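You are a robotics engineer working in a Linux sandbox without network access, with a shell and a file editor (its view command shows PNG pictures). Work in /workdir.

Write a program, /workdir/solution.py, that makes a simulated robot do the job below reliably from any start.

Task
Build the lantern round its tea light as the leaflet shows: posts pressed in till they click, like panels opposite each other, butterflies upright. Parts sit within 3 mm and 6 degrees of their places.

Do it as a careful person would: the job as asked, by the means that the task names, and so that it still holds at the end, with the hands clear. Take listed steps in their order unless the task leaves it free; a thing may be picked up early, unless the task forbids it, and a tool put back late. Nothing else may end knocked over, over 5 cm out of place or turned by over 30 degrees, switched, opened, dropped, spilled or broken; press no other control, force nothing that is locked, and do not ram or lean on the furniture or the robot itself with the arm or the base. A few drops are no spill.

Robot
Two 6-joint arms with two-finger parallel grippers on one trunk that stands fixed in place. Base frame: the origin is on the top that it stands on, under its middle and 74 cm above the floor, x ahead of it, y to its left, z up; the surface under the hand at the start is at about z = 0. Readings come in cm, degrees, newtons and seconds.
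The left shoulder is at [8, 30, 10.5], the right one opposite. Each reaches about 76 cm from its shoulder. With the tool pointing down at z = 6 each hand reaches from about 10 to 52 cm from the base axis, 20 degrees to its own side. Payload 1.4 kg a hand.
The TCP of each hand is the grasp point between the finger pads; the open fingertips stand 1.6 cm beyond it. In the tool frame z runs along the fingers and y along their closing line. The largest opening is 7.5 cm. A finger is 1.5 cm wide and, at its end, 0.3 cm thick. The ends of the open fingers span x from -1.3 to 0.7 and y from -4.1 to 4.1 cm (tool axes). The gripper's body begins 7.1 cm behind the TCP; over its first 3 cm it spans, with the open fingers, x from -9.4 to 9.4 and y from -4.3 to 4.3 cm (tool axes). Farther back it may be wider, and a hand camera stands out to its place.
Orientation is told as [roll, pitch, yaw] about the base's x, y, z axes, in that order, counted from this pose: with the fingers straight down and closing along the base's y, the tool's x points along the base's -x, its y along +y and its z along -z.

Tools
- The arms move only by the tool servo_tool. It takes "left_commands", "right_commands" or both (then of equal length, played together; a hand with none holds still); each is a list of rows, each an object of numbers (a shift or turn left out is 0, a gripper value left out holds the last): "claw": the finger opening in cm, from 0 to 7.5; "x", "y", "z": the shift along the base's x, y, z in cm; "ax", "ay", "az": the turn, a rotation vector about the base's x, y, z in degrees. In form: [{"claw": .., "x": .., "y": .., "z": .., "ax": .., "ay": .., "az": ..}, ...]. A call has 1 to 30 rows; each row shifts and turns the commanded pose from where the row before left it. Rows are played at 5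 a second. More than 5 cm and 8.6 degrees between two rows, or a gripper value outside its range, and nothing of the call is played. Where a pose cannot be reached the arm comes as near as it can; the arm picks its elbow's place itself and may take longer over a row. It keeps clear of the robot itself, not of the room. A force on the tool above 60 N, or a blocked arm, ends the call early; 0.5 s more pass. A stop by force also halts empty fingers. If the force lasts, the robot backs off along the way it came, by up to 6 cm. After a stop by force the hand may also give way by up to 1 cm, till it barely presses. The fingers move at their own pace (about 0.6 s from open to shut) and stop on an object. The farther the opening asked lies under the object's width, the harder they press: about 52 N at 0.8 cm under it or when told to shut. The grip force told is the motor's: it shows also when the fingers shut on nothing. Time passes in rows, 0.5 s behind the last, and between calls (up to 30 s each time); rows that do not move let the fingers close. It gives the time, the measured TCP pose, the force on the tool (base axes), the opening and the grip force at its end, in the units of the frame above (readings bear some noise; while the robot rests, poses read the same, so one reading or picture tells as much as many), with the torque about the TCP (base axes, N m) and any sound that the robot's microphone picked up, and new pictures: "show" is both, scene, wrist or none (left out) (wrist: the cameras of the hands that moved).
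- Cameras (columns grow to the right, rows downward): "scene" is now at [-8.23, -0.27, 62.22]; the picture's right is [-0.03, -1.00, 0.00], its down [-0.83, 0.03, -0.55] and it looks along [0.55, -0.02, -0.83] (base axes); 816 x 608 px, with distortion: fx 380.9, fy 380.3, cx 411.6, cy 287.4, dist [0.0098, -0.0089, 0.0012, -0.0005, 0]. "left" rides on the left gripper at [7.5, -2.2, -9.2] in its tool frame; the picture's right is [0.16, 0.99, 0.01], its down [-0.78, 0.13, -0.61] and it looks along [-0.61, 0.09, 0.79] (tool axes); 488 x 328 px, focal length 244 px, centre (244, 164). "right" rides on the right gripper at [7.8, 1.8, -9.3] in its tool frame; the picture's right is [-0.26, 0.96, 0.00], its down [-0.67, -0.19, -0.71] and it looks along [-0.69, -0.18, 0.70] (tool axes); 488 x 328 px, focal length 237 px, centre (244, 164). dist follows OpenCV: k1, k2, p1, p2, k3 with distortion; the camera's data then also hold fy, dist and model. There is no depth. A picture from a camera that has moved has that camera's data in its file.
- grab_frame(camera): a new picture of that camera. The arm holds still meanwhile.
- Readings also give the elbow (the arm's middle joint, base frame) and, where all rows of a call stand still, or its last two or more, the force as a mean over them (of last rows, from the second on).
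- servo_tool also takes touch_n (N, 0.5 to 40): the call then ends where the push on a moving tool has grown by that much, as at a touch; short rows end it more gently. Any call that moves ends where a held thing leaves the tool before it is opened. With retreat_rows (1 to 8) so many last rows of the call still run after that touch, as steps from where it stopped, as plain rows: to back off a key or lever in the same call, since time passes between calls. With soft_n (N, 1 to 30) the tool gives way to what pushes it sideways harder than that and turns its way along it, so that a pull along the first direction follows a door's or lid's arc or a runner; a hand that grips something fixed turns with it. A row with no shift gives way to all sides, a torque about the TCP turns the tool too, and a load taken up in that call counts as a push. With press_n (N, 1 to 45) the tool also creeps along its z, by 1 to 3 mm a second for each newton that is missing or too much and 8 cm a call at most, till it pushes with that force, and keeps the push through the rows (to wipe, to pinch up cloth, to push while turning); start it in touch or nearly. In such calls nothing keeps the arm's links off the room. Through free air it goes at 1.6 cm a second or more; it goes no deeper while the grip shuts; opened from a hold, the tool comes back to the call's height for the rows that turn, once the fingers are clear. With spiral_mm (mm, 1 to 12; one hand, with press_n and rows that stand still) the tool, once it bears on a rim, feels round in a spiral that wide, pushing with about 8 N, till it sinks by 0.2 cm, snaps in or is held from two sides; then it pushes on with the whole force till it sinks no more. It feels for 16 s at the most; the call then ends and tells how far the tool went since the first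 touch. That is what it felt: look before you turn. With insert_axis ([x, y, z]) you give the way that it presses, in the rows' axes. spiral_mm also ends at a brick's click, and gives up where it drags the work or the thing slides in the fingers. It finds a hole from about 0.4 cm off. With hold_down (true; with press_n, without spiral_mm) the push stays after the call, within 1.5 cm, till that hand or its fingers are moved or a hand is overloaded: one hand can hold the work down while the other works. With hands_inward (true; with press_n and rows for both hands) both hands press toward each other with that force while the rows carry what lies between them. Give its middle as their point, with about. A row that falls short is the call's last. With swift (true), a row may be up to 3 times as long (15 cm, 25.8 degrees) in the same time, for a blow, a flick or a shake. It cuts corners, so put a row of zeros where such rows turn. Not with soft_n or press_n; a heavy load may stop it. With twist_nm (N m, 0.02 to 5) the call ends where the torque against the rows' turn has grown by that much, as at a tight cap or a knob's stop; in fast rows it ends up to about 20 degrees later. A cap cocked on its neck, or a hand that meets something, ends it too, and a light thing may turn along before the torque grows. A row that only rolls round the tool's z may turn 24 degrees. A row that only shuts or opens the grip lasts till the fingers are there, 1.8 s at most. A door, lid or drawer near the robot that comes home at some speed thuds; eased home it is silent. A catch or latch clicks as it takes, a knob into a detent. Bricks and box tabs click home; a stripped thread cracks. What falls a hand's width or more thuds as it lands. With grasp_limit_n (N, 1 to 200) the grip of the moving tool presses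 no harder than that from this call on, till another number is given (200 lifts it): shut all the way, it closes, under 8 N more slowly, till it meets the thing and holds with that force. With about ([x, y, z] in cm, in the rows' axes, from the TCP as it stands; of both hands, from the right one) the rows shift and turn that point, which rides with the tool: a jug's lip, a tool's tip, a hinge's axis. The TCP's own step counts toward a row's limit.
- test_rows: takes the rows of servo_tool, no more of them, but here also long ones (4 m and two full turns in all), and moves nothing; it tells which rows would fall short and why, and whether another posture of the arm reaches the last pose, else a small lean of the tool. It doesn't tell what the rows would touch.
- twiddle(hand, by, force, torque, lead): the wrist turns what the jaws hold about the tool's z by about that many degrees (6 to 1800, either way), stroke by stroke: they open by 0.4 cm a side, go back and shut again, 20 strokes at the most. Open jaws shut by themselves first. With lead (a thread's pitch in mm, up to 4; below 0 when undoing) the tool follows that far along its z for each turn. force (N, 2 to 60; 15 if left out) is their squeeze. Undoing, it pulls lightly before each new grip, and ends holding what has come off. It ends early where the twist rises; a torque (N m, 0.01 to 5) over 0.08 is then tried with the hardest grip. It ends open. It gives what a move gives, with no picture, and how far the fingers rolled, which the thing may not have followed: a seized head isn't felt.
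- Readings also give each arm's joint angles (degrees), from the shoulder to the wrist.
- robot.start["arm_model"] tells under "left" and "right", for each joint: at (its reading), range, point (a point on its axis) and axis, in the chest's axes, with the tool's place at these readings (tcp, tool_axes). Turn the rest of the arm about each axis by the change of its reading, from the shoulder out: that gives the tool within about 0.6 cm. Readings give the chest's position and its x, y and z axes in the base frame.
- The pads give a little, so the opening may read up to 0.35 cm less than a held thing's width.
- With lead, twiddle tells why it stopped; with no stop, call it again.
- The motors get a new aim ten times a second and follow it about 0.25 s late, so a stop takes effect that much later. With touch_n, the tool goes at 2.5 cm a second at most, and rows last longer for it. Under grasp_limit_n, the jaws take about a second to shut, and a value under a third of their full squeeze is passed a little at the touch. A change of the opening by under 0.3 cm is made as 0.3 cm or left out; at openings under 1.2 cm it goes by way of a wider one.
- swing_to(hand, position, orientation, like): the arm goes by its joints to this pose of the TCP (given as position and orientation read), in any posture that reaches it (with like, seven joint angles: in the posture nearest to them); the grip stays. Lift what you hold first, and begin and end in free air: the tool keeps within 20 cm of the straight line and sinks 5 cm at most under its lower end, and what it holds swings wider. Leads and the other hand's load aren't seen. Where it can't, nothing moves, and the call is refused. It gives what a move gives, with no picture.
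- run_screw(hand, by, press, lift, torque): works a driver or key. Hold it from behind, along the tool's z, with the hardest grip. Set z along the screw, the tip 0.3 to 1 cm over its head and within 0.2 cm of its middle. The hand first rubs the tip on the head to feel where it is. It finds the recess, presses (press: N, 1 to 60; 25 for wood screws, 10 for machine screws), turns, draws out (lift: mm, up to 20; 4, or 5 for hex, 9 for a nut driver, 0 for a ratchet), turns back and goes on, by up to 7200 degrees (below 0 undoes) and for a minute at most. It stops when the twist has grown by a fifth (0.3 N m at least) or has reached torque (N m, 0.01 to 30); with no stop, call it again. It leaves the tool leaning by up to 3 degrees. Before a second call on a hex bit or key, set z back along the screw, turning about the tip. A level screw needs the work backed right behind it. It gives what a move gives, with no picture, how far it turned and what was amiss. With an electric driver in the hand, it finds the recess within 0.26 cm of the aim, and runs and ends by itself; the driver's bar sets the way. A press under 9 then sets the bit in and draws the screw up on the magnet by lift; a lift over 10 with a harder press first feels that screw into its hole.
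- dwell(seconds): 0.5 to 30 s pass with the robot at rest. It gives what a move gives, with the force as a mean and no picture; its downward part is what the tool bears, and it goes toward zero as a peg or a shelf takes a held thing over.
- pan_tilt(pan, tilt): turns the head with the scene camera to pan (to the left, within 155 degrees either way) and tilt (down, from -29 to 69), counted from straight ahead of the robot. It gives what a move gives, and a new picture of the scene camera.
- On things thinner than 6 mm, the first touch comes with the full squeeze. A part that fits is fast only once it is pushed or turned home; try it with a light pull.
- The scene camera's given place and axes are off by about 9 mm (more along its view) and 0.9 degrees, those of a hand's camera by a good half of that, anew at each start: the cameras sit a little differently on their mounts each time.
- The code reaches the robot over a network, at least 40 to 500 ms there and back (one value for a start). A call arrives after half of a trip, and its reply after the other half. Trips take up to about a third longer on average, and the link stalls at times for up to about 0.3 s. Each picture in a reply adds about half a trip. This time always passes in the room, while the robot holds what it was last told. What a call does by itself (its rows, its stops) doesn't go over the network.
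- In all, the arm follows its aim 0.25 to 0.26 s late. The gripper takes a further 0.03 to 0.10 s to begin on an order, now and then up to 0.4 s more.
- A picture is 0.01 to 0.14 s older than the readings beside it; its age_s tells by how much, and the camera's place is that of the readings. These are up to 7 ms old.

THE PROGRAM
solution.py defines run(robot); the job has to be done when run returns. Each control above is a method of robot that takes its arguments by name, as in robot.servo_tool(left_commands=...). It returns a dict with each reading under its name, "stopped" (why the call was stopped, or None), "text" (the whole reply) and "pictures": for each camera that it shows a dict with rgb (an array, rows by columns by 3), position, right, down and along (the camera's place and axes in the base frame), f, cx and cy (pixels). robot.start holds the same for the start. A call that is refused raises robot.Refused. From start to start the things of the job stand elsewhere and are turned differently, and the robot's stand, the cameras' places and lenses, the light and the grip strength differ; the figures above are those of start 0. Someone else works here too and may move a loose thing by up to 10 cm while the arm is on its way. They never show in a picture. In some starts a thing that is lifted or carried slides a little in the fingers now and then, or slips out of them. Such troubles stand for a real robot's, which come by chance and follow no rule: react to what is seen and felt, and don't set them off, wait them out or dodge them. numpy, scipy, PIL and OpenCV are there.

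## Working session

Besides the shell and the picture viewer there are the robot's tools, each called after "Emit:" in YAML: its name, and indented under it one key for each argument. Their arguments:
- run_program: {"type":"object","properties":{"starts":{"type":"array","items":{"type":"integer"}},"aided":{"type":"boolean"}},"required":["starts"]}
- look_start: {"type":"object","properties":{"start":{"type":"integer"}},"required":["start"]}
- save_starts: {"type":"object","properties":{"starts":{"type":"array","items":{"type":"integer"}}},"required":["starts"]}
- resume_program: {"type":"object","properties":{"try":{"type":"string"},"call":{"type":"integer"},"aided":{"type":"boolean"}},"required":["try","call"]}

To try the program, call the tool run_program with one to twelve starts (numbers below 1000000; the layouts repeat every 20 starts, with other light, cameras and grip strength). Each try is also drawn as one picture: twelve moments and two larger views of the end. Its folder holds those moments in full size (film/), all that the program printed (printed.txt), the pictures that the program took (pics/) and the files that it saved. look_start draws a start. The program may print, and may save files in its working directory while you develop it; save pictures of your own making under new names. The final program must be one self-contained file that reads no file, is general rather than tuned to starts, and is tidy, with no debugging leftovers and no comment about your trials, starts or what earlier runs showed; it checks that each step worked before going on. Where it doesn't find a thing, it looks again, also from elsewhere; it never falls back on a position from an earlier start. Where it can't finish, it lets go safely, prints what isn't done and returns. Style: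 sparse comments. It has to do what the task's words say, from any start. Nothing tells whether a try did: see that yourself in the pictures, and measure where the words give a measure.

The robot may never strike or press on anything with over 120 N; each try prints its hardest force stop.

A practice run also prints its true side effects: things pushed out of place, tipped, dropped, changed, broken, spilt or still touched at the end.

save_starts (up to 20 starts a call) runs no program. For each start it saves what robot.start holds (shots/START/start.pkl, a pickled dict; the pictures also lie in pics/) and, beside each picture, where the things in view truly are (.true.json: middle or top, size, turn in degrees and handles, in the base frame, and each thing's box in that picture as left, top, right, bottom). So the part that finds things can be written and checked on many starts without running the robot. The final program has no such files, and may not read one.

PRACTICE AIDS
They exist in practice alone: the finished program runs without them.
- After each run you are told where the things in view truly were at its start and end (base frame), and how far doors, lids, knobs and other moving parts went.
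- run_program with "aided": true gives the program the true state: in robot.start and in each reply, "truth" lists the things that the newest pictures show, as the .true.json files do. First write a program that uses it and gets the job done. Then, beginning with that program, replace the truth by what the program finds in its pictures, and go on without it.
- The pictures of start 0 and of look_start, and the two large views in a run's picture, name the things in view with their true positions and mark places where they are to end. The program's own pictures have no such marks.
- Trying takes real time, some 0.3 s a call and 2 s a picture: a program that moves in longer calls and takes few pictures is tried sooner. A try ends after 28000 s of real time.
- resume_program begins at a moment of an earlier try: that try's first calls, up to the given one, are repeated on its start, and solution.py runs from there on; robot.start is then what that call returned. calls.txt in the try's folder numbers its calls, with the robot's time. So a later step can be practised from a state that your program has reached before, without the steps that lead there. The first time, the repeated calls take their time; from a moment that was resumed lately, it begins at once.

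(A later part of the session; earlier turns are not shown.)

```bash
cd /workdir; cat src/things.py
```

```text
# ---------------------------------------------------------------- the things of the kit

BASE_TOP, SOCKET = 1.41, 3.64
POST_LENGTH, POST_HALF, PEG_LENGTH, PEG_HALF = 9.6, 0.648, 0.89, 0.36
POST_TOP = BASE_TOP + POST_LENGTH - PEG_LENGTH
PANEL_HALF = np.array([3.3, 0.1, 4.125])
EAVES, KNOB = 4.52, 0.95
PAD = np.array([-0.25, 0, 0.5])


def quartered(edges):
    return np.vstack([apply(upright([0, 0, 0], yaw), edges) for yaw in (0, 90, 180, 270)])


class Thing:
    """A rigid thing at pose T, k times its nominal size."""

    name, solids, turns, cell = "", (), (0,), 0.2
    spread = (0.5, 0.5, 0.002, 0.01, 0.01, 4)

    def __init__(self, T, k=1.0):
        self.T, self.k = T, k
        self.parts = []

    def edges(self, eye):
        """Pairs of a picture's feature and the edges that show in it, in the thing's frame."""
        return []

    def marks(self, eye):
        """Pairs of a feature and of points (brighter, darker) that tell the thing from afar."""
        marks = []
        for feature, edges in self.edges(eye):
            pairs = []
            for a, b, c in edges:
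                across = unit(c - a - unit(b - a) * ((c - a) @ unit(b - a))) * 1.6 * self.cell
                n = min(8, int(norm(b - a) / (5 * self.cell)) + 1)
                pairs += [[p + across, p - across] for p in np.linspace(a, b, 2 * n + 1)[1::2]]
            marks.append((feature, np.array(pairs)))
        return marks

    def boxes(self, margin=0.0, T=None):
        T = self.T if T is None else T
        return [(T @ shift(np.multiply(at, self.k)), np.multiply(half, self.k) + margin) for at, half in self.solids]

    def move(self, T):
        for part in self.parts:
            part.T = T @ inv(self.T) @ part.T
        self.T = T

    def scan(self, views, span, turns=None, count=1, T=None, tilts=((0, 0),)):
        """Slides and turns the thing about T; gives the best scores with their poses."""
        T, turns = self.T if T is None else T, self.turns if turns is None else turns
        n, planes = int(span / self.cell), {}
        poses = [pose(rot([*tilt, 0]) @ rot(Z * turn) @ T[:3, :3], T[:3, 3]) for turn in turns for tilt in tilts]
        marks = [[(view, feature, apply(P, pairs * self.k)) for view in views
                  for feature, pairs in self.marks(apply(inv(P), view.eye) / self.k)] for P in poses]
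        rim = 2 + int(max(np.abs(m[2] - T[:3, 3])[..., :2].max() for row in marks for m in row) / self.cell)
        ground = np.dstack([*np.mgrid[-n - rim:n + rim + 1, -n - rim:n + rim + 1], np.zeros((2 * (n + rim) + 1,) * 2)])

        def patch(view, feature, point):
            i, j, level = np.round((point - T[:3, 3]) / self.cell).astype(int)
            if (view, feature, level) not in planes:
                uv = view.project(T[:3, 3] + (ground + Z * level) * self.cell)
                clear = view.inside(uv) & (sample(view.hand, uv) < 0.5)
                planes[view, feature, level] = np.where(clear, sample(getattr(view, feature), uv), np.nan)
            return planes[view, feature, level][rim + i:rim + i + 2 * n + 1, rim + j:rim + j + 2 * n + 1]

        scores = np.zeros((len(poses), 2 * n + 1, 2 * n + 1), np.float32)
        for score, row in zip(scores, marks):
            for view, feature, pairs in row:
                for bright, dark in pairs:
                    d = np.nan_to_num(patch(view, feature, bright) - patch(view, feature, dark), copy=False)
                    score += d / (np.abs(d) + 20)
            score /= sum(len(m[2]) for m in row)
        best, found = scores.max(0), []
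        for _ in range(count):
            i, j = np.unravel_index(np.argmax(best), best.shape)
            found.append((best[i, j], shift(np.array([i - n, j - n, 0]) * self.cell) @ poses[scores[:, i, j].argmax()]))
            cv2.circle(best, (int(j), int(i)), 12, -1, -1)
        return found

    def fit(self, views, T=None, hiding=(), spread=None, reaches=(4, 3, 2, 1.5, 1.5), pivot=(0, 0, 0), scaling=1e-5):
        """Draws the thing's edges, begun at T, onto the pictures; the result holds the pose T and size k."""
        T, pivot = self.T if T is None else T, np.asarray(pivot, float)

        def place(x):
            return T @ shift(pivot) @ pose(rot(x[3:6]), x[:3]) @ shift(-pivot)

        sights = [Sight(view, lambda x, edges=edges: apply(place(x), edges * x[6]), getattr(view, feature),
                        lambda x: [*hiding, *self.boxes(-0.08, place(x))] + [
                            box for part in self.parts for box in part.boxes(-0.03, place(x) @ inv(self.T) @ part.T)])
                  for view in views for feature, edges in self.edges(apply(inv(T), view.eye) / self.k)]
        fit = Fit(sights, np.r_[np.zeros(6), self.k], [*(self.spread if spread is None else spread), scaling], reaches)
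        fit.T, fit.k = place(fit.x), fit.x[6]
        return fit


class Leaflet(Thing):
    name, turns, cell = "leaflet", range(-40, 41, 2), 0.5
    LEAN = pose(rot(Y * 29.5), [0, 0, 0])

    def edges(self, eye):
        edges = apply(self.LEAN, outline([[0, 20.2, 14], [0, 20.2, 0], [0, 0, 0], [0, -20.2, 0], [0, -20.2, 14]])[:4])
        return [("blue", edges), ("grey", edges)]

    def boxes(self, margin=0.0, T=None):
        return [((self.T if T is None else T) @ self.LEAN @ shift([5, 0, 15]), np.array([5, 22, 15]) + margin)]


class Lantern(Thing):
    name, turns = "base", range(-44, 46, 4)
    solids = [([0, 0, BASE_TOP / 2], [5, 5, BASE_TOP / 2])]

    def edges(self, eye):
        posts = [inv(self.T) @ part.T for part in self.parts if isinstance(part, Post)]
        edges = [outline(CORNERS * 5 + Z * BASE_TOP)]
        edges += [outline(CORNERS * 0.39 + corner * SOCKET + Z * BASE_TOP, -1) for corner in CORNERS
                  if all(corner @ T[:3, 3] < SOCKET for T in posts)]
        tops = [("blue", apply(pose(T[:3, :3], T[:3, 3] / self.k), Post.TOP)) for T in posts if eye[2] > POST_TOP + 7]
        return [("pale", np.vstack(edges)), *tops]


class Rack(Thing):
    name, turns, cell = "rack", range(0, 360, 4), 0.3
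    solids = [([0, 0, 0.6], [6.72, 8.44, 0.6]), ([-2.32, 0, 1.7], [3.9, 6.7, 0.5])]
    ROWS = (-6.05, -2.02, 2.02, 6.05)

    def edges(self, eye):
        return [("wood", silhouette(eye, block(*self.solids[0])))]

    def rows(self, kind):
        if not self.parts:
            return self.ROWS
        return [(inv(self.T) @ part.T)[1, 3] / self.k for part in self.parts if isinstance(part, kind)]

    def marks(self, eye):
        dyed = [[[x, y, 8.8], [4.56, y + x / 4, 1.2]] for y in self.rows(Panel) for x in (-5.1, -3.2, -1.4, 0.5)]
        tops = [[[4.56, y, 9.96], [4.56 + x, y, 9.96]] for y in self.rows(Post) for x in (-1.2, 1.2)]
        return super().marks(eye) + [(name, np.array(pairs)) for name, pairs in (("dyed", dyed), ("blue", tops)) if pairs]

    def stock(self, view):
        """Notes its posts and panels; the two most teal of these are the butterfly panels."""
        slots = [self.T @ shift(np.array([-2.32, y, 9.3]) * self.k) for y in self.ROWS]
        band = np.linspace([-2.4, 0, -0.8], [2.4, 0, -0.8], 15)
        slots.sort(key=lambda T: np.median(sample(view.tint[..., 0], view.project(apply(T, band)))))
        self.parts = [Panel(T, self.k, colour) for T, colour in zip(slots, ("purple", "purple", "teal", "teal"))]
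        self.parts += [Post(self.T @ shift(np.array([4.56, y, 9.96]) * self.k), self.k) for y in self.ROWS]


class Part(Thing):
    """A thing to be built in; T is at the middle of its top.

    It meets its seat's mouth at rise above the seat, is dipped in by dip, and is in once it has sunk by bite.
    """

    height = width = opening = rise = dip = bite = 0.0
    squeeze, lift, likeness, glides = 200, 2.5, (0, 90, 180, 270), (0,)
    tilts, lookalikes, reaches = ((0, 0),), (0,), (4, 3, 2, 1.5, 1.5)
    leeway = (0.04, 0.04, 0.1, 0.4, 0.4, 0.4)
    slides, play = (0.04, 0.04, 0.2, 0.4, 2, 0.5), (0.2, 0.2, 0.2, 0.01, 0.01, 3)
    cue, windows, afar, doubt, span = np.zeros(3), (), 30, 0.025, 1.3
    sighting, origin, lying, clicked = None, None, None, False

    @property
    def foot(self):
        return shift(-Z * self.height * self.k)

    @property
    def alike(self):
        """The turns of its frame that leave it as it is."""
        return [upright([0, 0, 0], yaw) for yaw in self.likeness]

    def outline(self):
        return np.vstack([apply(T, box_points(half, 1.6)) for T, half in self.boxes(T=np.eye(4))])

    def held(self):
        """The model by which the hand's camera sees it between the fingers."""
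        return self

    def pad(self, view, T):
        return apply(inv(T) @ view.tool, PAD)

    def swung(self, view):
        pad = self.pad(view, self.T)
        return [self.T @ shift(pad) @ pose(rot(Y * angle), 0) @ shift(-pad) for angle in range(-15, 16)]

    def slipped(self, view):
        return [T @ shift([slant * slide, 0, slide]) for T in self.swung(view)
                for slide in np.arange(-2.1, 0.5, 0.15) for slant in (-0.25, 0, 0.25)]

    def settle(self, view, T, hiding):
        return self.fit([view], T, hiding, self.slides, pivot=self.pad(view, T))

    def in_hand(self, view, hiding):
        """Fits it as it hangs between the pads, where it may have slid or swung from T."""
        sights = [Sight(view, lambda T, edges=edges: apply(T, edges * self.k), blur(getattr(view, feature), 1.2))
                  for feature, edges in self.edges(apply(inv(self.T), view.eye) / self.k)]
        for sight in sights:
            sight.lay(self.T)
        starts = sorted(self.slipped(view), key=lambda T: -sum(sight.support(T).sum() for sight in sights))
        kept = self.settle(view, self.T, hiding)
        moved = max((self.settle(view, T, hiding) for T in starts[:3]), key=lambda fit: fit.share)
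        return moved if moved.share > kept.share + self.doubt else kept

    def convinces(self, fit, view):
        return fit.share > 0.6 and fit.count >= 15

    def spot(self, view, span, hiding):
        """Finds the part near where it is thought to be; tells whether it did."""
        score, T = self.scan([view], span, tilts=self.tilts)[0]
        starts = [T @ upright([0, 0, 0], yaw) for yaw in self.lookalikes] + [self.T]
        fit = max((self.fit([view], T, hiding, reaches=self.reaches) for T in starts), key=lambda f: f.share)
        trace("spot", self.name, score, fit.share, fit.count, gap(fit.T, self.T))
        if not self.convinces(fit, view):
            return False
        self.T = min((fit.T @ turn for turn in self.alike), key=lambda T: norm(gap(T, self.T)))
        return True

    def confirm(self, view, hiding):
        """Tells whether the part is still where it was seen; with that earlier view, its distance is measured too."""
        before = self.T[:3, 3]
        if not self.spot(view, 1.3, hiding):
            return False
        if self.sighting:
            ray = unit(self.T[:3, 3] - view.eye)
            slant, off = np.cross([ray, before - self.T[:3, 3]], unit(before - self.sighting.eye))
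            crossing = shift(ray * (slant @ off) / (slant @ slant + 0.01)) @ self.T
            fit = self.fit([self.sighting, view], crossing, hiding, (0.5, 0.5, 0.6, *self.spread[3:]), self.reaches)
            trace("stereo", fit.share, norm(slant), gap(crossing, self.T)[:3], gap(fit.T, self.T))
            self.T, self.sighting = fit.T if fit.share > 0.65 else self.T, view
        return True


def pinch(at, lean, pad=PAD):
    return tool_pose(at, 0, lean) @ shift(np.negative(pad))


class Post(Part):
    name, turns, cell = "post", range(0, 90, 9), 0.07
    solids = [([0, 0, -POST_LENGTH / 2], [POST_HALF, POST_HALF, POST_LENGTH / 2])]
    height, width, opening, rise, dip, bite, lift = POST_LENGTH, 1.28, 2.8, PEG_LENGTH, 0.45, 0.25, 3.0
    spread, reaches = (0.3, 0.3, 0.002, 0.01, 0.01, 6), (2.5, 2, 1.5, 1.5)
    leeway, play, cue = (0.035, 0.035, 0.1, 0.6, 0.6, 0.8), (0.2, 0.2, 0.05, 0.01, 0.01, 3), -Z * 11
    TOP = quartered([[[0.64, 0.27, 0], [0.64, 0.64, 0], [0.3, 0.3, 0]], [[0.27, 0.64, 0], [0.64, 0.64, 0], [0.3, 0.3, 0]],
                     [[0.3, 0.27, 0], [0.64, 0.27, 0], [0.6, 0.6, 0]], [[0.27, 0.3, 0], [0.27, 0.64, 0], [0.6, 0.6, 0]],
                     [[0.3, -0.27, 0], [0.3, 0.27, 0], [0, 0, 0]]])

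    def edges(self, eye):
        return [("blue", self.TOP)] + self.flanks(eye) * bool(self.sighting)

    def marks(self, eye):
        return super().marks(eye)[:1]

    def flanks(self, eye):
        edges = silhouette(eye, block(-Z * 3.5, [POST_HALF, POST_HALF, 3.5]))
        return [("colour", edges[edges[:, 0, 2] != edges[:, 1, 2]])]

    def fallen(self):
        return LyingPost(self)

    def confirm(self, view, hiding):
        flanks = Flanks(self.T, self.k).fit([view], None, hiding, reaches=(1.5,))
        trace("flanks", flanks.share, flanks.count)
        return super().confirm(view, hiding) or flanks.share > 0.6

    def held(self):
        return HeldPost(self.T, self.k)

    def grips(self):
        return [(abs(lean - 15) / 15 + (3 - depth) / 1.5, pinch(-Z * depth, lean))
                for lean in (5, 15, 22, 30, 38) for depth in (3, 2.2)]


class Flanks(Post):
    spread = (0.03, 0.03, 0.002, 0.3, 0.3, 0.5)

    def edges(self, eye):
        return self.flanks(eye)


class HeldPost(Post):
    solids, slides, doubt = (), (0.05, 0.04, 0.02, 0.4, 0.5, 0.5), 0.2

    def edges(self, eye):
        o, p, end, neck = POST_HALF, PEG_HALF, -POST_LENGTH, PEG_LENGTH - POST_LENGTH
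        back = -X if abs(eye[1]) > 1.5 * o else Z
        lines = [([o, o, neck] + 1.3 * back, [o, o, neck], Y), ([o, o, neck], [o, p + 0.1, neck], -Z),
                 ([p, p, end] + 0.4 * back, [p, p, end], Y), ([p, p, end], [p, -p, end], -Z),
                 ([p, -p, end], [p, -p, end + 0.4], -Y), ([o, -0.26, neck], [o, -o, neck], -Z),
                 ([o, -o, neck], [o, -o, neck + 1.5], -Y)]
        rounded = np.array([[a, b, a + 0.1 * out] for a, b, out in lines]) - X * 0.05
        return [("pale", rounded * [*np.sign(eye[:2]), 1])]

    def slide(self, view):
        """How far it has slid up from T, told by where the dark line of its groove ends."""
        near = np.sign(apply(inv(self.T), view.eye))
        z = np.arange(self.pad(view, self.T)[2] - 1.5, 2, 0.02)
        lines = [[POST_HALF * near[0], y * near[1], 0] for y in (-0.42, 0.02, 0.42)] + z[:, None, None] * Z
        light = sample(view.light, view.project(apply(self.T, lines * self.k)))
        groove = light[:, ::2].min(1) - light[:, 1]
        return z[np.argmax(np.cumsum(np.clip(groove, 0, 0.1) - 0.05))] * self.k + 0.06

    def slipped(self, view):
        return self.swung(view)


class Panel(Part):
    turns, cell, likeness, glides = range(-8, 9, 2), 0.1, (0, 180), (0, 0.7, 1.4, 2.1, 2.8, 3.5)
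    solids = [(-Z * PANEL_HALF, PANEL_HALF)]
    height, width, opening, rise, dip, bite = 2 * PANEL_HALF[2], 0.2, 2.3, POST_TOP - BASE_TOP, 0.7, 0.5
    spread, play = (0.3, 0.3, 0.002, 3, 0.01, 3), (0.04, 0.2, 0.3, 1, 0.3, 2)
    cue = np.array([-3.6, 0, -8.9])
    RIM = np.vstack([s * np.array([[3.3, 0, 3.9], [3.08, 0, 4.125], [-3.08, 0, 4.125], [-3.3, 0, 3.9]])
                     for s in (1, -1)]) - Z * PANEL_HALF

    def __init__(self, T, k, colour):
        super().__init__(T, k)
        self.colour, self.name = colour, colour + " panel"

    def edges(self, eye):
        return [(self.colour, silhouette(eye, np.vstack([self.RIM + Y * 0.1, self.RIM - Y * 0.1])))]

    def held(self):
        return HeldPanel(self.T, self.k, self.colour)

    def fallen(self):
        return LyingPanel(self)

    def grips(self):
        return [(abs(lean - 10) / 15 + abs(depth - 3.2) / 2 + abs(along) / 3, pinch([along, 0, -depth], lean))
                for lean in (2, 10, 16, 22, 29, 36, 44) for depth in (2.2, 3.2, 4.4)
                for along in (-2.2, -1.2, 0)]


class HeldPanel(Panel):
    """Seen edge-on, its face mirrors the surroundings; the near rim and its bright upper chamfer stand out."""

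    solids, slides = (), (0.07, 0.04, 0.2, 0.4, 0.3, 0.5)

    def edges(self, eye):
        foot, knee, top = self.RIM[[7, 0, 1]] * [np.sign(eye[0]), 1, 1]
        sides = [[foot + Y * y, knee + Y * y, foot] for y in (0.1, -0.1)]
        tip, *chamfer = [[a + Y * 0.1, a - Y * 0.1, b] for a, b in ((foot, knee), (knee, top), (top, knee))]
        return super().edges(eye) + [(self.colour, np.array(sides + [tip] * 6)), ("blue", np.array(chamfer * 5))]

    def slipped(self, view):
        return [self.T @ shift(Z * z) for z in np.arange(-2.4, 1.5, 0.06)]


class TeaLight(Part):
    name, likeness, likely, windows, afar = "tea light", range(0, 360, 6), 0.58, (0.5,), 16
    solids = [([0, 0, -0.75], [1.5, 1.5, 0.75])]
    height, width, opening, rise, dip, bite, squeeze = 1.5, 3.6, 5.2, 0.5, 0.4, 0.22, 8
    spread, leeway = (0.5, 0.5, 0.6, 0.01, 0.01, 0.01), (0.05, 0.05, 0.12, 1, 1, 5)
    slides, span = (0.1, 0.04, 0.1, 0.4, 2, 0.01), 3

    def edges(self, eye):
        return [("blue", outline(circle(1.79, -0.07, 20)))]

    def marks(self, eye):
        rim = super().marks(eye)[0][1]
        wall = [[0.5 * p * [1, 1, 0], p] for p in circle(1.8, -0.8) if unit(p[:2]) @ unit(eye[:2]) > 0.3]
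        return [("blue", rim), ("grey", rim[::2]), ("pale", np.vstack([rim * [[0.4], [1.05]], wall, wall]))]

    def convinces(self, fit, view):
        """The dark wick tells it from the empty ring on the base."""
        middle = sample(view.light, view.project(apply(fit.T, box_points([0.45, 0.45, 0], 0.06))))
        return super().convinces(fit, view) and np.median(middle) - middle.min() > 0.06

    def held(self):
        return ShadedTeaLight(self.T, self.k)

    def grips(self):
        return [(abs(lean - 3) / 8, pinch(-Z * self.k, lean, (0, 0, 1.6)))
                for lean in (-37, -31, -24, -16, -7, 3, 12, 22, 30, 35, 39, 42)]


class ShadedTeaLight(TeaLight):
    def edges(self, eye):
        return [("colour", outline(circle(1.79, -0.07, 20)))]


class Roof(Part):
    name, turns, likely, windows = "roof", range(0, 90, 6), 0.42, (0.15, 0.85)
    solids = [([0, 0, -4.93], [4.71, 4.71, 0.42]), ([0, 0, -4], [3.1, 3.1, 0.55]), ([0, 0, -2.9], [1.44, 1.44, 0.53]),
              ([0, 0, -1.1], [0.95, 0.95, 1.1])]
    height, width, opening, rise, dip, bite = 5.36, 1.85, 3.8, 0.74, 0.55, 0.33
    spread, reaches, span = (0.5, 0.5, 0.7, 4, 4, 4), (7, 5, 4, 3, 2, 1.5), 3
    tilts = [(a, b) for a in range(-10, 11, 5) for b in range(-10, 11, 5) if a * a + b * b < 150]
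    leeway, slides, play = (0.04, 0.04, 0.12, 0.5, 0.5, 0.5), (0.2, 0.1, 0.2, 2, 3, 2), spread
    SLOPE = unit([3.265, 0, -2.15])
    DOTS = np.array([[2.59, y, 1.396 - EAVES] for y in (-1.15, 0, 1.15)])

    def edges(self, eye):
        eaves, top, ring = CORNERS * 4.71 - Z * EAVES, CORNERS * 1.445 + Z * (2.15 - EAVES), circle(0.25, 0, 8)
        dots = np.vstack([outline(dot + ring[:, :1] * self.SLOPE + ring[:, 1:2] * Y, -1) for dot in self.DOTS])
        frame = np.vstack([outline(eaves), outline(top), np.stack([eaves, top, 0 * top], 1)])
        return [("colour", frame), ("pale", quartered(dots))]

    def marks(self, eye):
        side = unit(np.cross(eye, Z))
        disc = circle(1, 0, 12)[:, :2] @ [side, unit(np.cross(eye, side))]
        knob = np.stack([0.45 * disc, 1.45 * disc], 1) - Z * KNOB
        eaves = quartered([[[4.1, y, 0.4 - EAVES], [5.5, y, -EAVES]] for y in (-3.3, -1.1, 1.1, 3.3)])
        marks = [("teal", knob), ("pale", knob[:, ::-1]), ("grey", eaves)]
        dots = quartered([[dot + 0.65 * s * self.SLOPE, dot] for dot in self.DOTS for s in (1, -1)])
        return marks + [("pale", dots)] * int(norm(eye) < 45)

    def grips(self):
        return [(abs(lean - 10) / 10, pinch(-Z * KNOB * self.k, lean, (-0.25, 0, 0.5))) for lean in (-8, 2, 10, 18, 27, 36)]


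class Lying(Part):
    """A part that has fallen over; z is normal to its upper face, and x points to its top."""

    turns, cell, likeness, lookalikes = range(0, 180, 6), 0.25, (0,), (0, 180)
    spread, reaches = (0.6, 0.6, 0.8, 10, 10, 6), (8, 6, 4, 3, 2, 1.5)

    def __init__(self, part):
        super().__init__(upright(part.T[:3, 3], 0), part.k)
        self.part, self.name, self.origin = part, "fallen " + part.name, self.T
        if part.name == "purple panel":
            self.likeness = (0, 180)

    @property
    def standing(self):
        """The part's own frame in this one."""
        return pose(self.AXES, np.array([self.part.height / 2, 0, -self.height / 2]) * self.k)

    def grips(self):
        return [(abs(lean) / 12 + (x + 2.9), upright([x, 0, 0.3 - self.height], yaw) @ pinch([0, 0, 0], lean, 1.6 * Z))
                for lean in (-20, -10, 0, 10, 20, 30) for x in (-1.5, -2.2, -2.9) for yaw in (0, 180)]


class LyingPost(Lying):
    solids = [(-Z * POST_HALF, [POST_LENGTH / 2, POST_HALF, POST_HALF])]
    height, width, opening, likely = 2 * POST_HALF, Post.width, 2.8, 0.58
    tilts, spread = [(0, 0), (12, 0), (-12, 0), (0, 12), (0, -12)], (0.6, 0.6, 0.8, 2, 8, 6)
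    AXES = np.array([-Z, Y, X]).T

    def edges(self, eye):
        end, neck = POST_LENGTH / 2, PEG_LENGTH - POST_LENGTH / 2
        face = outline([[neck, -POST_HALF, 0], [end, -POST_HALF, 0], [end, POST_HALF, 0], [neck, POST_HALF, 0]])[:3]
        peg = outline([[neck, PEG_HALF, 0], [-end, PEG_HALF, 0], [-end, -PEG_HALF, 0], [neck, -PEG_HALF, 0]])[:3]
        return [("blue", np.vstack([face, face[1:2], face[1:2]] + [peg + Z * (PEG_HALF - POST_HALF)] * 3))]

    def marks(self, eye):
        sides = [[[x, 0.4 * s, 0], [x, 1.3 * s, -0.6]] for x in np.linspace(-4, 4, 6) for s in (1, -1)]
        ends = [[[4.3 * s, y, 0], [5.6 * s, y, -0.6]] for y in (-0.3, 0.3) for s in (1, -1)]
        return [(feature, np.array(sides + ends)) for feature in ("blue", "grey")]


class LyingPanel(Lying):
    solids = [(-Z * 0.1, PANEL_HALF[[2, 0, 1]])]
    height, width, opening, likely, squeeze = 0.2, 2 * PANEL_HALF[0], 7.5, 0.45, 15
    tilts = [(a, b) for a in range(-51, 52, 17) for b in range(-51, 52, 17) if a * a + b * b < 3000]
    AXES = np.array([Y, Z, X]).T
    DOTS = np.array([[x, 0.78 * n, 0] for x in (3.3, -3.3) for n in range(-3, 4)])

    def edges(self, eye):
        white = [outline(circle(0.17, 0, 4) + dot) for dot in self.DOTS]
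        if self.part.colour == "teal":
            white += [outline(circle(radius, 0) + [x, y, 0])[:8] * [1, s, 1]
                      for x, y, radius in ((1.55, 1.72, 0.8), (-1.5, 1.36, 0.6)) for s in (1, -1)]
        return [(self.part.colour, outline(CORNERS * PANEL_HALF[[2, 0, 1]])), ("pale", np.vstack(white))]

    def marks(self, eye):
        rim = np.array([[3.7, y, 0] for y in (-2.4, 0, 2.4)] + [[x, 2.9, 0] for x in (-3, -1, 1, 3)])
        rim = np.stack([rim, rim + np.array([X] * 3 + [Y] * 4)], 1)
        motif = np.array([[[2.7, 2.6 * s, 0], [1.45, 1.45 * s, 0]] for s in (1, -1)])
        marks = [(self.part.colour, np.vstack([rim, -rim, motif, -motif]))]
        dots = np.stack([self.DOTS, self.DOTS * [0.86, 1, 1]], 1)
        return marks + [("pale", dots[::2])] * int(norm(eye) < 28)
```

```bash
cd /workdir; cat src/arm.py src/dev.py src/drop2.py
```

```text
# ---------------------------------------------------------------- moving an arm

MAST = [([0, 0, 0], [5.7, 5.7, 4]), ([0, 0, 0], [4, 4, 11]), ([-8, 0, 30], [10, 4, 36])]


class Failed(Exception):
    """A step that did not work."""


def box_points(half, step):
    axes = [np.linspace(-h, h, int(np.ceil(2 * h / step)) + 1) for h in half]
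    return np.stack(np.meshgrid(*axes), -1).reshape(-1, 3)


@lru_cache(None)
def hand_points(*openings):
    points = []
    for z in (1.6, 1.0, 0.4, -0.3, -1.1, -2, -3, -4.2, -5.6):
        back = -0.45 - 0.87 * (1.6 - z)
        thick = np.interp(z, [-5, -1.24, 1.6], [2.3, 0.73, 0.28])
        points += [[x, s * (opening / 2 + y), z] for x in np.linspace(back, 0.55, 2 + int(-back))
                   for y in (0, thick) for s in (1, -1) for opening in openings]
    return np.vstack([points, box_points([9.4, 4.3, 0], 1.5) - Z * 7.1,
                      box_points([10.2, 5, 1.2], 3.5) + [0.8, 0, -11.3]])


def clearance(points, boxes):
    least = np.full(len(points), 99.0)
    for T, half in boxes:
        d = np.abs(apply(inv(T), points)) - half
        least = np.minimum(least, norm(np.maximum(d, 0)) + np.minimum(d.max(1), 0))
    return least


class Arm:
    """Drives one arm by its joints, allowing for their friction."""

    DRAG = np.array([0.35, 0.75, 0.9, 0.7, 0.7, 0.7])
    BREAKAWAY = np.array([1.2, 1.7, 1.9, 1.2, 1.0, 1.3])
    YIELD = np.array([0.45, 0.8, 0.8, 0.45, 0.45, 0.45])
    STIFFNESS = np.array([80.0, 80, 80, 10, 10, 10])
    SUBSETS = (np.arange(1, 64)[:, None] >> np.arange(6)) % 2 > 0

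    def __init__(self, robot, hand, mat):
        self.robot, self.hand, self.side, self.mat = robot, hand, SIDE[hand], mat
        read = read_pose(robot.start, hand)
        self.lens = View(robot.grab_frame(camera=hand)["pictures"][hand])
        self.model = Calibration(self.side, inv(read) @ self.lens.told)
        self.q = self.aim = inverse(self.side, read)
        self.lead = np.outer([-1, 1], self.DRAG)
        self.breakaway = np.outer([1, 1], self.BREAKAWAY)
        self.claw, self.load, self.adrift = 7.5, np.zeros((0, 3)), True
        self.heard, self.offers = "", None
        self.note(robot.start)

    @property
    def tool(self):
        return self.model.tool(self.q)

    @property
    def parking(self):
        return self.model.stand @ tool_pose([26, 44 * self.side, 17], 30 * self.side, 12)

    @property
    def parked(self):
        return self.model.joints(self.parking)

    @property
    def mast(self):
        return [(self.model.stand @ shift(at), half) for at, half in MAST]

    @property
    def clicked(self):
        return "snap" in self.heard or "click" in self.heard

    @property
    def slack(self):
        """The command that leaves every joint where it is."""
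        return self.q + self.lead.mean(0)

    def bearing(self, point):
        return np.degrees(np.arctan2(point[1] - 30 * self.side, point[0] - 6))

    def rates(self, point, q=None):
        """How a point of the tool moves and turns with each joint."""
        q = self.q if q is None else q
        return (carry(self.model.tool(q)[:3, :3] @ point) @ np.kron(np.eye(2), self.model.stand[:3, :3])
                @ jacobian(self.side, q + self.model.x[:6]))

    def frames(self, points, margin):
        """Whether points given in the tool's frame fall within the hand camera's picture."""
        self.lens.T = self.model.mount
        return self.lens.inside(self.lens.project(points), margin).all()

    def note(self, reply, way=()):
        q = inverse(self.side, read_pose(reply, self.hand))
        q = np.delete(reply[self.hand + "_joint angles"], 2) if q is None else q
        for step in np.diff([self.q, *way[:-1], q], axis=0):
            self.model.moved(step)
        self.q, self.reply = q, reply
        self.opening = reply[self.hand + "_opening"]
        self.force = np.array(reply.get(self.hand + "_mean force", reply[self.hand + "_force"]))
        self.heard += reply["text"].lower()

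    def play(self, aims, way=(), **options):
        """Plays joint commands, a row each (more where one is too long); tells whether all ran."""
        rows, steps = [], []
        for a, b in zip([self.aim, *aims], aims):
            g = gap(forward(self.side, b), forward(self.side, a))
            n = int(max(norm(g[:3]) / 4.5, norm(g[3:]) / 8)) + 1
            between = np.linspace(a, b, n + 1)
            for p, q in zip(between, between[1:]):
                g = gap(forward(self.side, q), forward(self.side, p))
                rows.append(dict(zip(("x", "y", "z", "ax", "ay", "az", "claw"), map(float, [*g, self.claw]))))
                steps.append(q)
        for k in range(0, len(rows), 30):
            reply = self.robot.servo_tool(**{self.hand + "_commands": rows[k:k + 30]}, **options)
            short = re.search(r"out of reach.*?row (\d+)", reply["text"])
            if reply["stopped"] or short:
                trace("STOP", reply["stopped"], short and reply["text"][short.start():][:170])
                self.note(reply)
                self.aim, self.adrift = self.q if reply["stopped"] else [self.aim, *steps[k:]][int(short[1]) - 1], True
                return False
            self.aim = steps[k:k + 30][-1]
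        self.note(reply, way)
        return True

    def follow(self, way, **options):
        """Goes through the joint angles, each joint's command leading by what its friction takes."""
        way = np.array(way)
        speed = np.diff([self.q, *way], axis=0)
        sense = np.clip(speed / 0.05, -1, 1) * (np.ptp([self.q, *way], axis=0) > 0.25)
        aims = way + self.lead.mean(0) + sense * np.diff(self.lead, axis=0)[0] / 2
        if not self.play([*aims, aims[-1]], way, **options):
            return False
        last = speed[-4:]
        for j in np.nonzero((np.abs(last.sum(0)) > 1.5) & (np.abs(sense[-4:].mean(0)) > 0.99))[0]:
            k = int(last[-1, j] > 0)
            self.lead[k, j] += 0.3 * np.clip(self.aim[j] - self.q[j] - self.lead[k, j], -0.5, 0.5)
        return True

    def anchor(self):
        """Makes the robot's own command known again; for free air only."""
        T = forward(self.side, self.aim)
        angles = Rotation.from_matrix(T[:3, :3] @ DOWN).as_euler("xyz", degrees=True)
        self.note(self.robot.swing_to(hand=self.hand, position=T[:3, 3].tolist(), orientation=angles.tolist(),
                                      like=np.insert(self.aim, 2, 0).tolist()))
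        self.adrift = False

    def room(self, q, boxes, openings=(), laden=True):
        """The least distance between the boxes and the arm with its load."""
        places, _, T = chain(self.side, q + self.model.x[:6])
        hand = np.vstack([hand_points(*openings or [round(max(self.opening, self.claw), 1)])] + [self.load] * laden)
        points = apply(T, hand)
        limbs = np.vstack([np.linspace(places[2], places[3], 7), places[4], apply(T, [-4.4, 0, -12.5])])
        far = clearance(apply(self.model.stand, np.vstack([points, limbs])), boxes)
        far[len(points):] -= 4.5
        trunk = np.vstack([np.linspace(places[1], places[2], 12)[:-2], places[0] - Z * 3, places[0] - Z * 8])
        body, camera = points[hand[:, 0] < 1.5], apply(T, self.model.told_mount[:3, 3] + [0.3, 0, -2.8])
        return min(far.min(), norm(body[:, None] - trunk).min() - 5.7, norm(camera - trunk).min() - 6.9)

    def boxes(self, q=None, opening=None):
        q, half = self.q if q is None else q, (self.opening if opening is None else opening) / 2
        places, turns, T = chain(self.side, q + self.model.offsets(q))
        boxes = [(T @ shift([0.5, 0, -10]), [10, 4.5, 3]), (T @ shift([-4.4, 0, -15]), [3.5, 3.5, 5]),
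                 (T @ pose(rot(Y * 41), [-2.7, 0, -3.3]), [1.5, half + 0.8, 5.2]),
                 (T @ shift([-1.5, 0, -4.8]), [2.1, half + 2.3, 2.4]), (shift(places[0] - Z * 3), [4.3, 4.3, 7.5])]
        for a, b in zip(places[1:4], places[2:5]):
            axes = np.array([unit(b - a), turns[1], np.cross(unit(b - a), turns[1])]).T
            boxes.append((pose(axes, (a + b) / 2), [norm(b - a) / 2 + 3, 4, 5]))
        return [(self.model.stand @ T, np.add(half, 0.5)) for T, half in boxes]

    def spaced(self, stops):
        way = []
        for a, b in zip(stops, stops[1:]):
            g = np.abs(jacobian(self.side, (a + b) / 2) @ (b - a))
            n = int(max(norm(g[:3]) / 2.0, norm(g[3:]) / 6, np.abs(b - a).max() / 6)) + 1
            way += list(np.linspace(a, b, n + 1)[1:])
        return way

    def route(self, goal, boxes):
        """The shortest of some raised and drawn-in ways that keeps clear of the boxes."""
        ends = [self.room(q, boxes) for q in (self.q, goal)]
        tips = [forward(self.side, q)[:3, 3] for q in (self.q, goal)]
        lifts = [[0, -up - back, 1.2 * back, min(up, 18) * bool(len(self.load)) - 0.3 * back, 0, 0]
                 for up in (0, 6, 13, 22, 34) for back in (0, 12, 25, -15)]
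        first, last = (np.minimum(q + np.array(lifts), np.maximum(q, HIGH - 2.5)) for q in (self.q, goal))
        ways = [[self.q, a, b, goal] for a in first for b in last]
        best = (-99.0, None)
        for stops in sorted(ways, key=lambda w: np.abs(np.diff(w, axis=0))[:, 1:3].sum() + norm(w[1] - w[0])
                            + norm(w[3] - w[2])):
            if min(map(joint_room, stops[1:3])) < min(2, joint_room(self.q), joint_room(goal)):
                continue
            way, worst = self.spaced([q for q, p in zip(stops, [None] + stops) if p is None or norm(q - p) > 0]), 0.0
            for q in way:
                tip = forward(self.side, q)[:3, 3]
                need = min(2.0, *(end - 0.3 + 0.1 * norm(tip - p) for end, p in zip(ends, tips)))
                worst = min(worst, self.room(q, boxes) - need)
                if worst < best[0]:
                    break
            if worst >= 0:
                return way
            best = max(best, (worst, way), key=lambda b: b[0])
        if best[0] < -1.0:
            raise Failed(f"the {self.hand} arm has no clear way")
        return best[1]

    def reach(self, T):
        q = None if T is None else self.model.joints(T)
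        if joint_room(q) < 0.5:
            raise Failed(f"a pose is out of the {self.hand} arm's reach")
        return q

    def travel(self, T, boxes):
        if self.adrift:
            self.anchor()
        goal = self.reach(T)
        way = [self.q] + self.route(goal, boxes)
        easing = [goal + (way[-2] - goal) * share for share in (0.45, 0.15, 0)]
        if not self.follow(way[1:-1] + easing):
            raise Failed(f"the {self.hand} arm was stopped on its way")

    def line(self, T, step=0.6, **options):
        start = self.tool
        g = gap(T, start)
        n = int(max(norm(g[:3]) / step, norm(g[3:]) / 3)) + 2
        drift = self.q - self.reach(start) if joint_room(self.q) > 1 else 0
        return self.follow([self.reach(nudge(start, g * k / n)) + drift for k in range(1, n + 1)], **options)

    def tap(self, dq):
        """Moves joints by a fraction of a degree, with a brief push that just breaks them loose."""
        before, rest, at = self.q, self.slack, ((dq > 0).astype(int), np.arange(6))
        dq = np.clip(dq, -0.8, 0.8)
        push = np.sign(dq) * self.breakaway[at] + dq / self.YIELD
        self.play([rest, rest + push, rest + dq, rest + dq])
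        went = (self.q - before) * np.sign(dq)
        short = np.where(went < 0.025, np.abs(dq) + 0.08, np.abs(dq) - went) * (dq != 0)
        self.breakaway[at] = np.clip(self.breakaway[at] + 0.5 * short / self.YIELD, 0.4, 3.0)

    def trim(self, T, point, leeway, taps=14):
        """Taps till the tool's point is as at T, within the leeway (3 shifts, 3 turns); tells if it is."""
        for k in range(taps + 1):
            miss = gap(T @ shift(point), self.tool @ shift(point)) / leeway
            if np.abs(miss).max() < 1 or k == taps:
                return np.abs(miss).max() < 1
            J = self.rates(point) / np.array(leeway)[:, None]
            plans = [np.linalg.solve((J * s).T @ (J * s) + 0.3 * np.eye(6), (J * s).T @ miss) for s in self.SUBSETS]
            self.tap(min(plans, key=lambda dq: np.sum((miss - J @ dq) ** 2) + np.sum(
                (J * (0.08 * self.YIELD * (dq != 0) + 0.15 * np.abs(dq))) ** 2)))

    def nod(self, angles):
        """Moves the shoulder alone, so that friction holds the other joints exactly where they are."""
        rest = self.slack
        return self.play([rest + np.eye(6)[1] * angle for angle in angles])

    def beyond(self, q, point, force):
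        """The command with which the tool's point, held up at q, pushes straight down with that force."""
        torque = -np.degrees(self.rates(point, q)[2]) / 100 * force
        return q + self.lead.mean(0) + np.degrees(torque / self.STIFFNESS)

    def hampered(self, T, point):
        """How far a hard push at T would take the command beyond what the robot allows."""
        aim = self.beyond(self.model.joints(T), point, 48)
        return max(0, 0.5 - self.room(aim, self.mast, [1], False), -joint_room(aim) / 3)

    def bear(self, q, point, force):
        aim = np.clip(q - self.q + self.beyond(self.q, point, force), LOW + 0.3, HIGH - 0.3)
        done = self.play([*np.linspace(self.aim, aim, 4)[1:], aim, aim])
        trace_push(self, force)
        return done

    def relax(self):
        self.play(list(np.linspace(self.aim, self.slack, 4)[1:]))

    def grip(self, opening, force=200):
        self.claw = opening
        self.play([self.slack] * 7, grasp_limit_n=force)

    def look(self, landmark=None):
        self.play([self.slack], show="wrist")
        view = View(self.reply["pictures"][self.hand])
        if self.model.fixes < 4 and not len(self.load):
            self.model.see_fingers(view, self.opening)
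        view.T, view.tool = self.model.mount, np.eye(4)
        view.hand = hand_mask(view, self.opening)
        self.model.place(view, self.q, self.mat, landmark)
        trace_view(self, view)
        return view




import pickle,time,traceback
np.set_printoptions(linewidth=250,suppress=True,precision=2)
LOG=[];OUT=[None];PUSH=[];JOB=[None]
def trace(*a):
    if OUT[0]: print(*[round(float(x),2) if isinstance(x,(float,np.floating)) else x for x in a],file=OUT[0],flush=True)
_vi=View.__init__
def _init(self,p): _vi(self,p);self.pic=p
View.__init__=_init
_bi=Bench.__init__
def _binit(self,r): JOB[0]=self;_bi(self,r)
Bench.__init__=_binit
def trace_view(arm,v):
    j=JOB[0];th=[(type(t).__name__,t.name,t.T.copy(),t.k,w.name) for w in j.things for t in (w,*w.parts)]
    o=dict(pic=v.pic,T=v.T,things=th,hold=getattr(j,'hold',None),located=v.located)
    if arm: o.update(hand=arm.hand,mount=arm.model.mount,open=arm.opening,q=arm.q,truth=arm.reply.get('truth'))
    LOG.append(o);trace('view',len(LOG)-1,arm.hand if arm else 'scene',v.located,arm.reply['t'] if arm else '')
def trace_push(arm,f):
    PUSH.append((arm.side,arm.aim,arm.q,arm.force,arm.reply[arm.hand+'_moment'],f))
    trace('push',f,arm.force,arm.tool[:3,3],[l for l in arm.reply['text'].split('\n') if l.startswith('heard')])
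_run=run
def run(robot):
    OUT[0]=open('out.txt','w');t=time.process_time()
    try: _run(robot)
    except Exception: trace(traceback.format_exc());print(traceback.format_exc()[-150:])
    finally: trace('cpu',time.process_time()-t);pickle.dump(LOG,open('log.pkl','wb'));pickle.dump(PUSH,open('push.pkl','wb'))


_insp=Builder.inspect;SEEN={};RNG=[]
WHICH={'tea light':1,'post':2,'teal panel':1,'purple panel':1,'roof':1}
def _inspect(self,arm,part):
    if not RNG: RNG.append(np.random.default_rng(int(abs(self.robot.start['left_position'][0])*1000)))
    L=SEEN.setdefault(part.name,[])
    if part not in L:
        L.append(part)
        if len(L)==WHICH.get(part.name) and (part.name!='tea light' or RNG[0].random()<0.4):
            way=arm.route(arm.reach(self.vantage(arm,apply(self.lantern.T,Z*2.9),part.afar)),self.obstacles(arm))
            n=int(RNG[0].integers(1,len(way)+1));arm.follow(way[:n])
            arm.claw=part.width+1.2;arm.follow((way+way[::-1])[n:n+4]);arm.grip(0)
            trace('DROPPED',part.name,(arm.tool@self.hold@part.foot)[:3,3]);raise Failed('test drop')
    return _insp(self,arm,part)
Builder.inspect=_inspect
```

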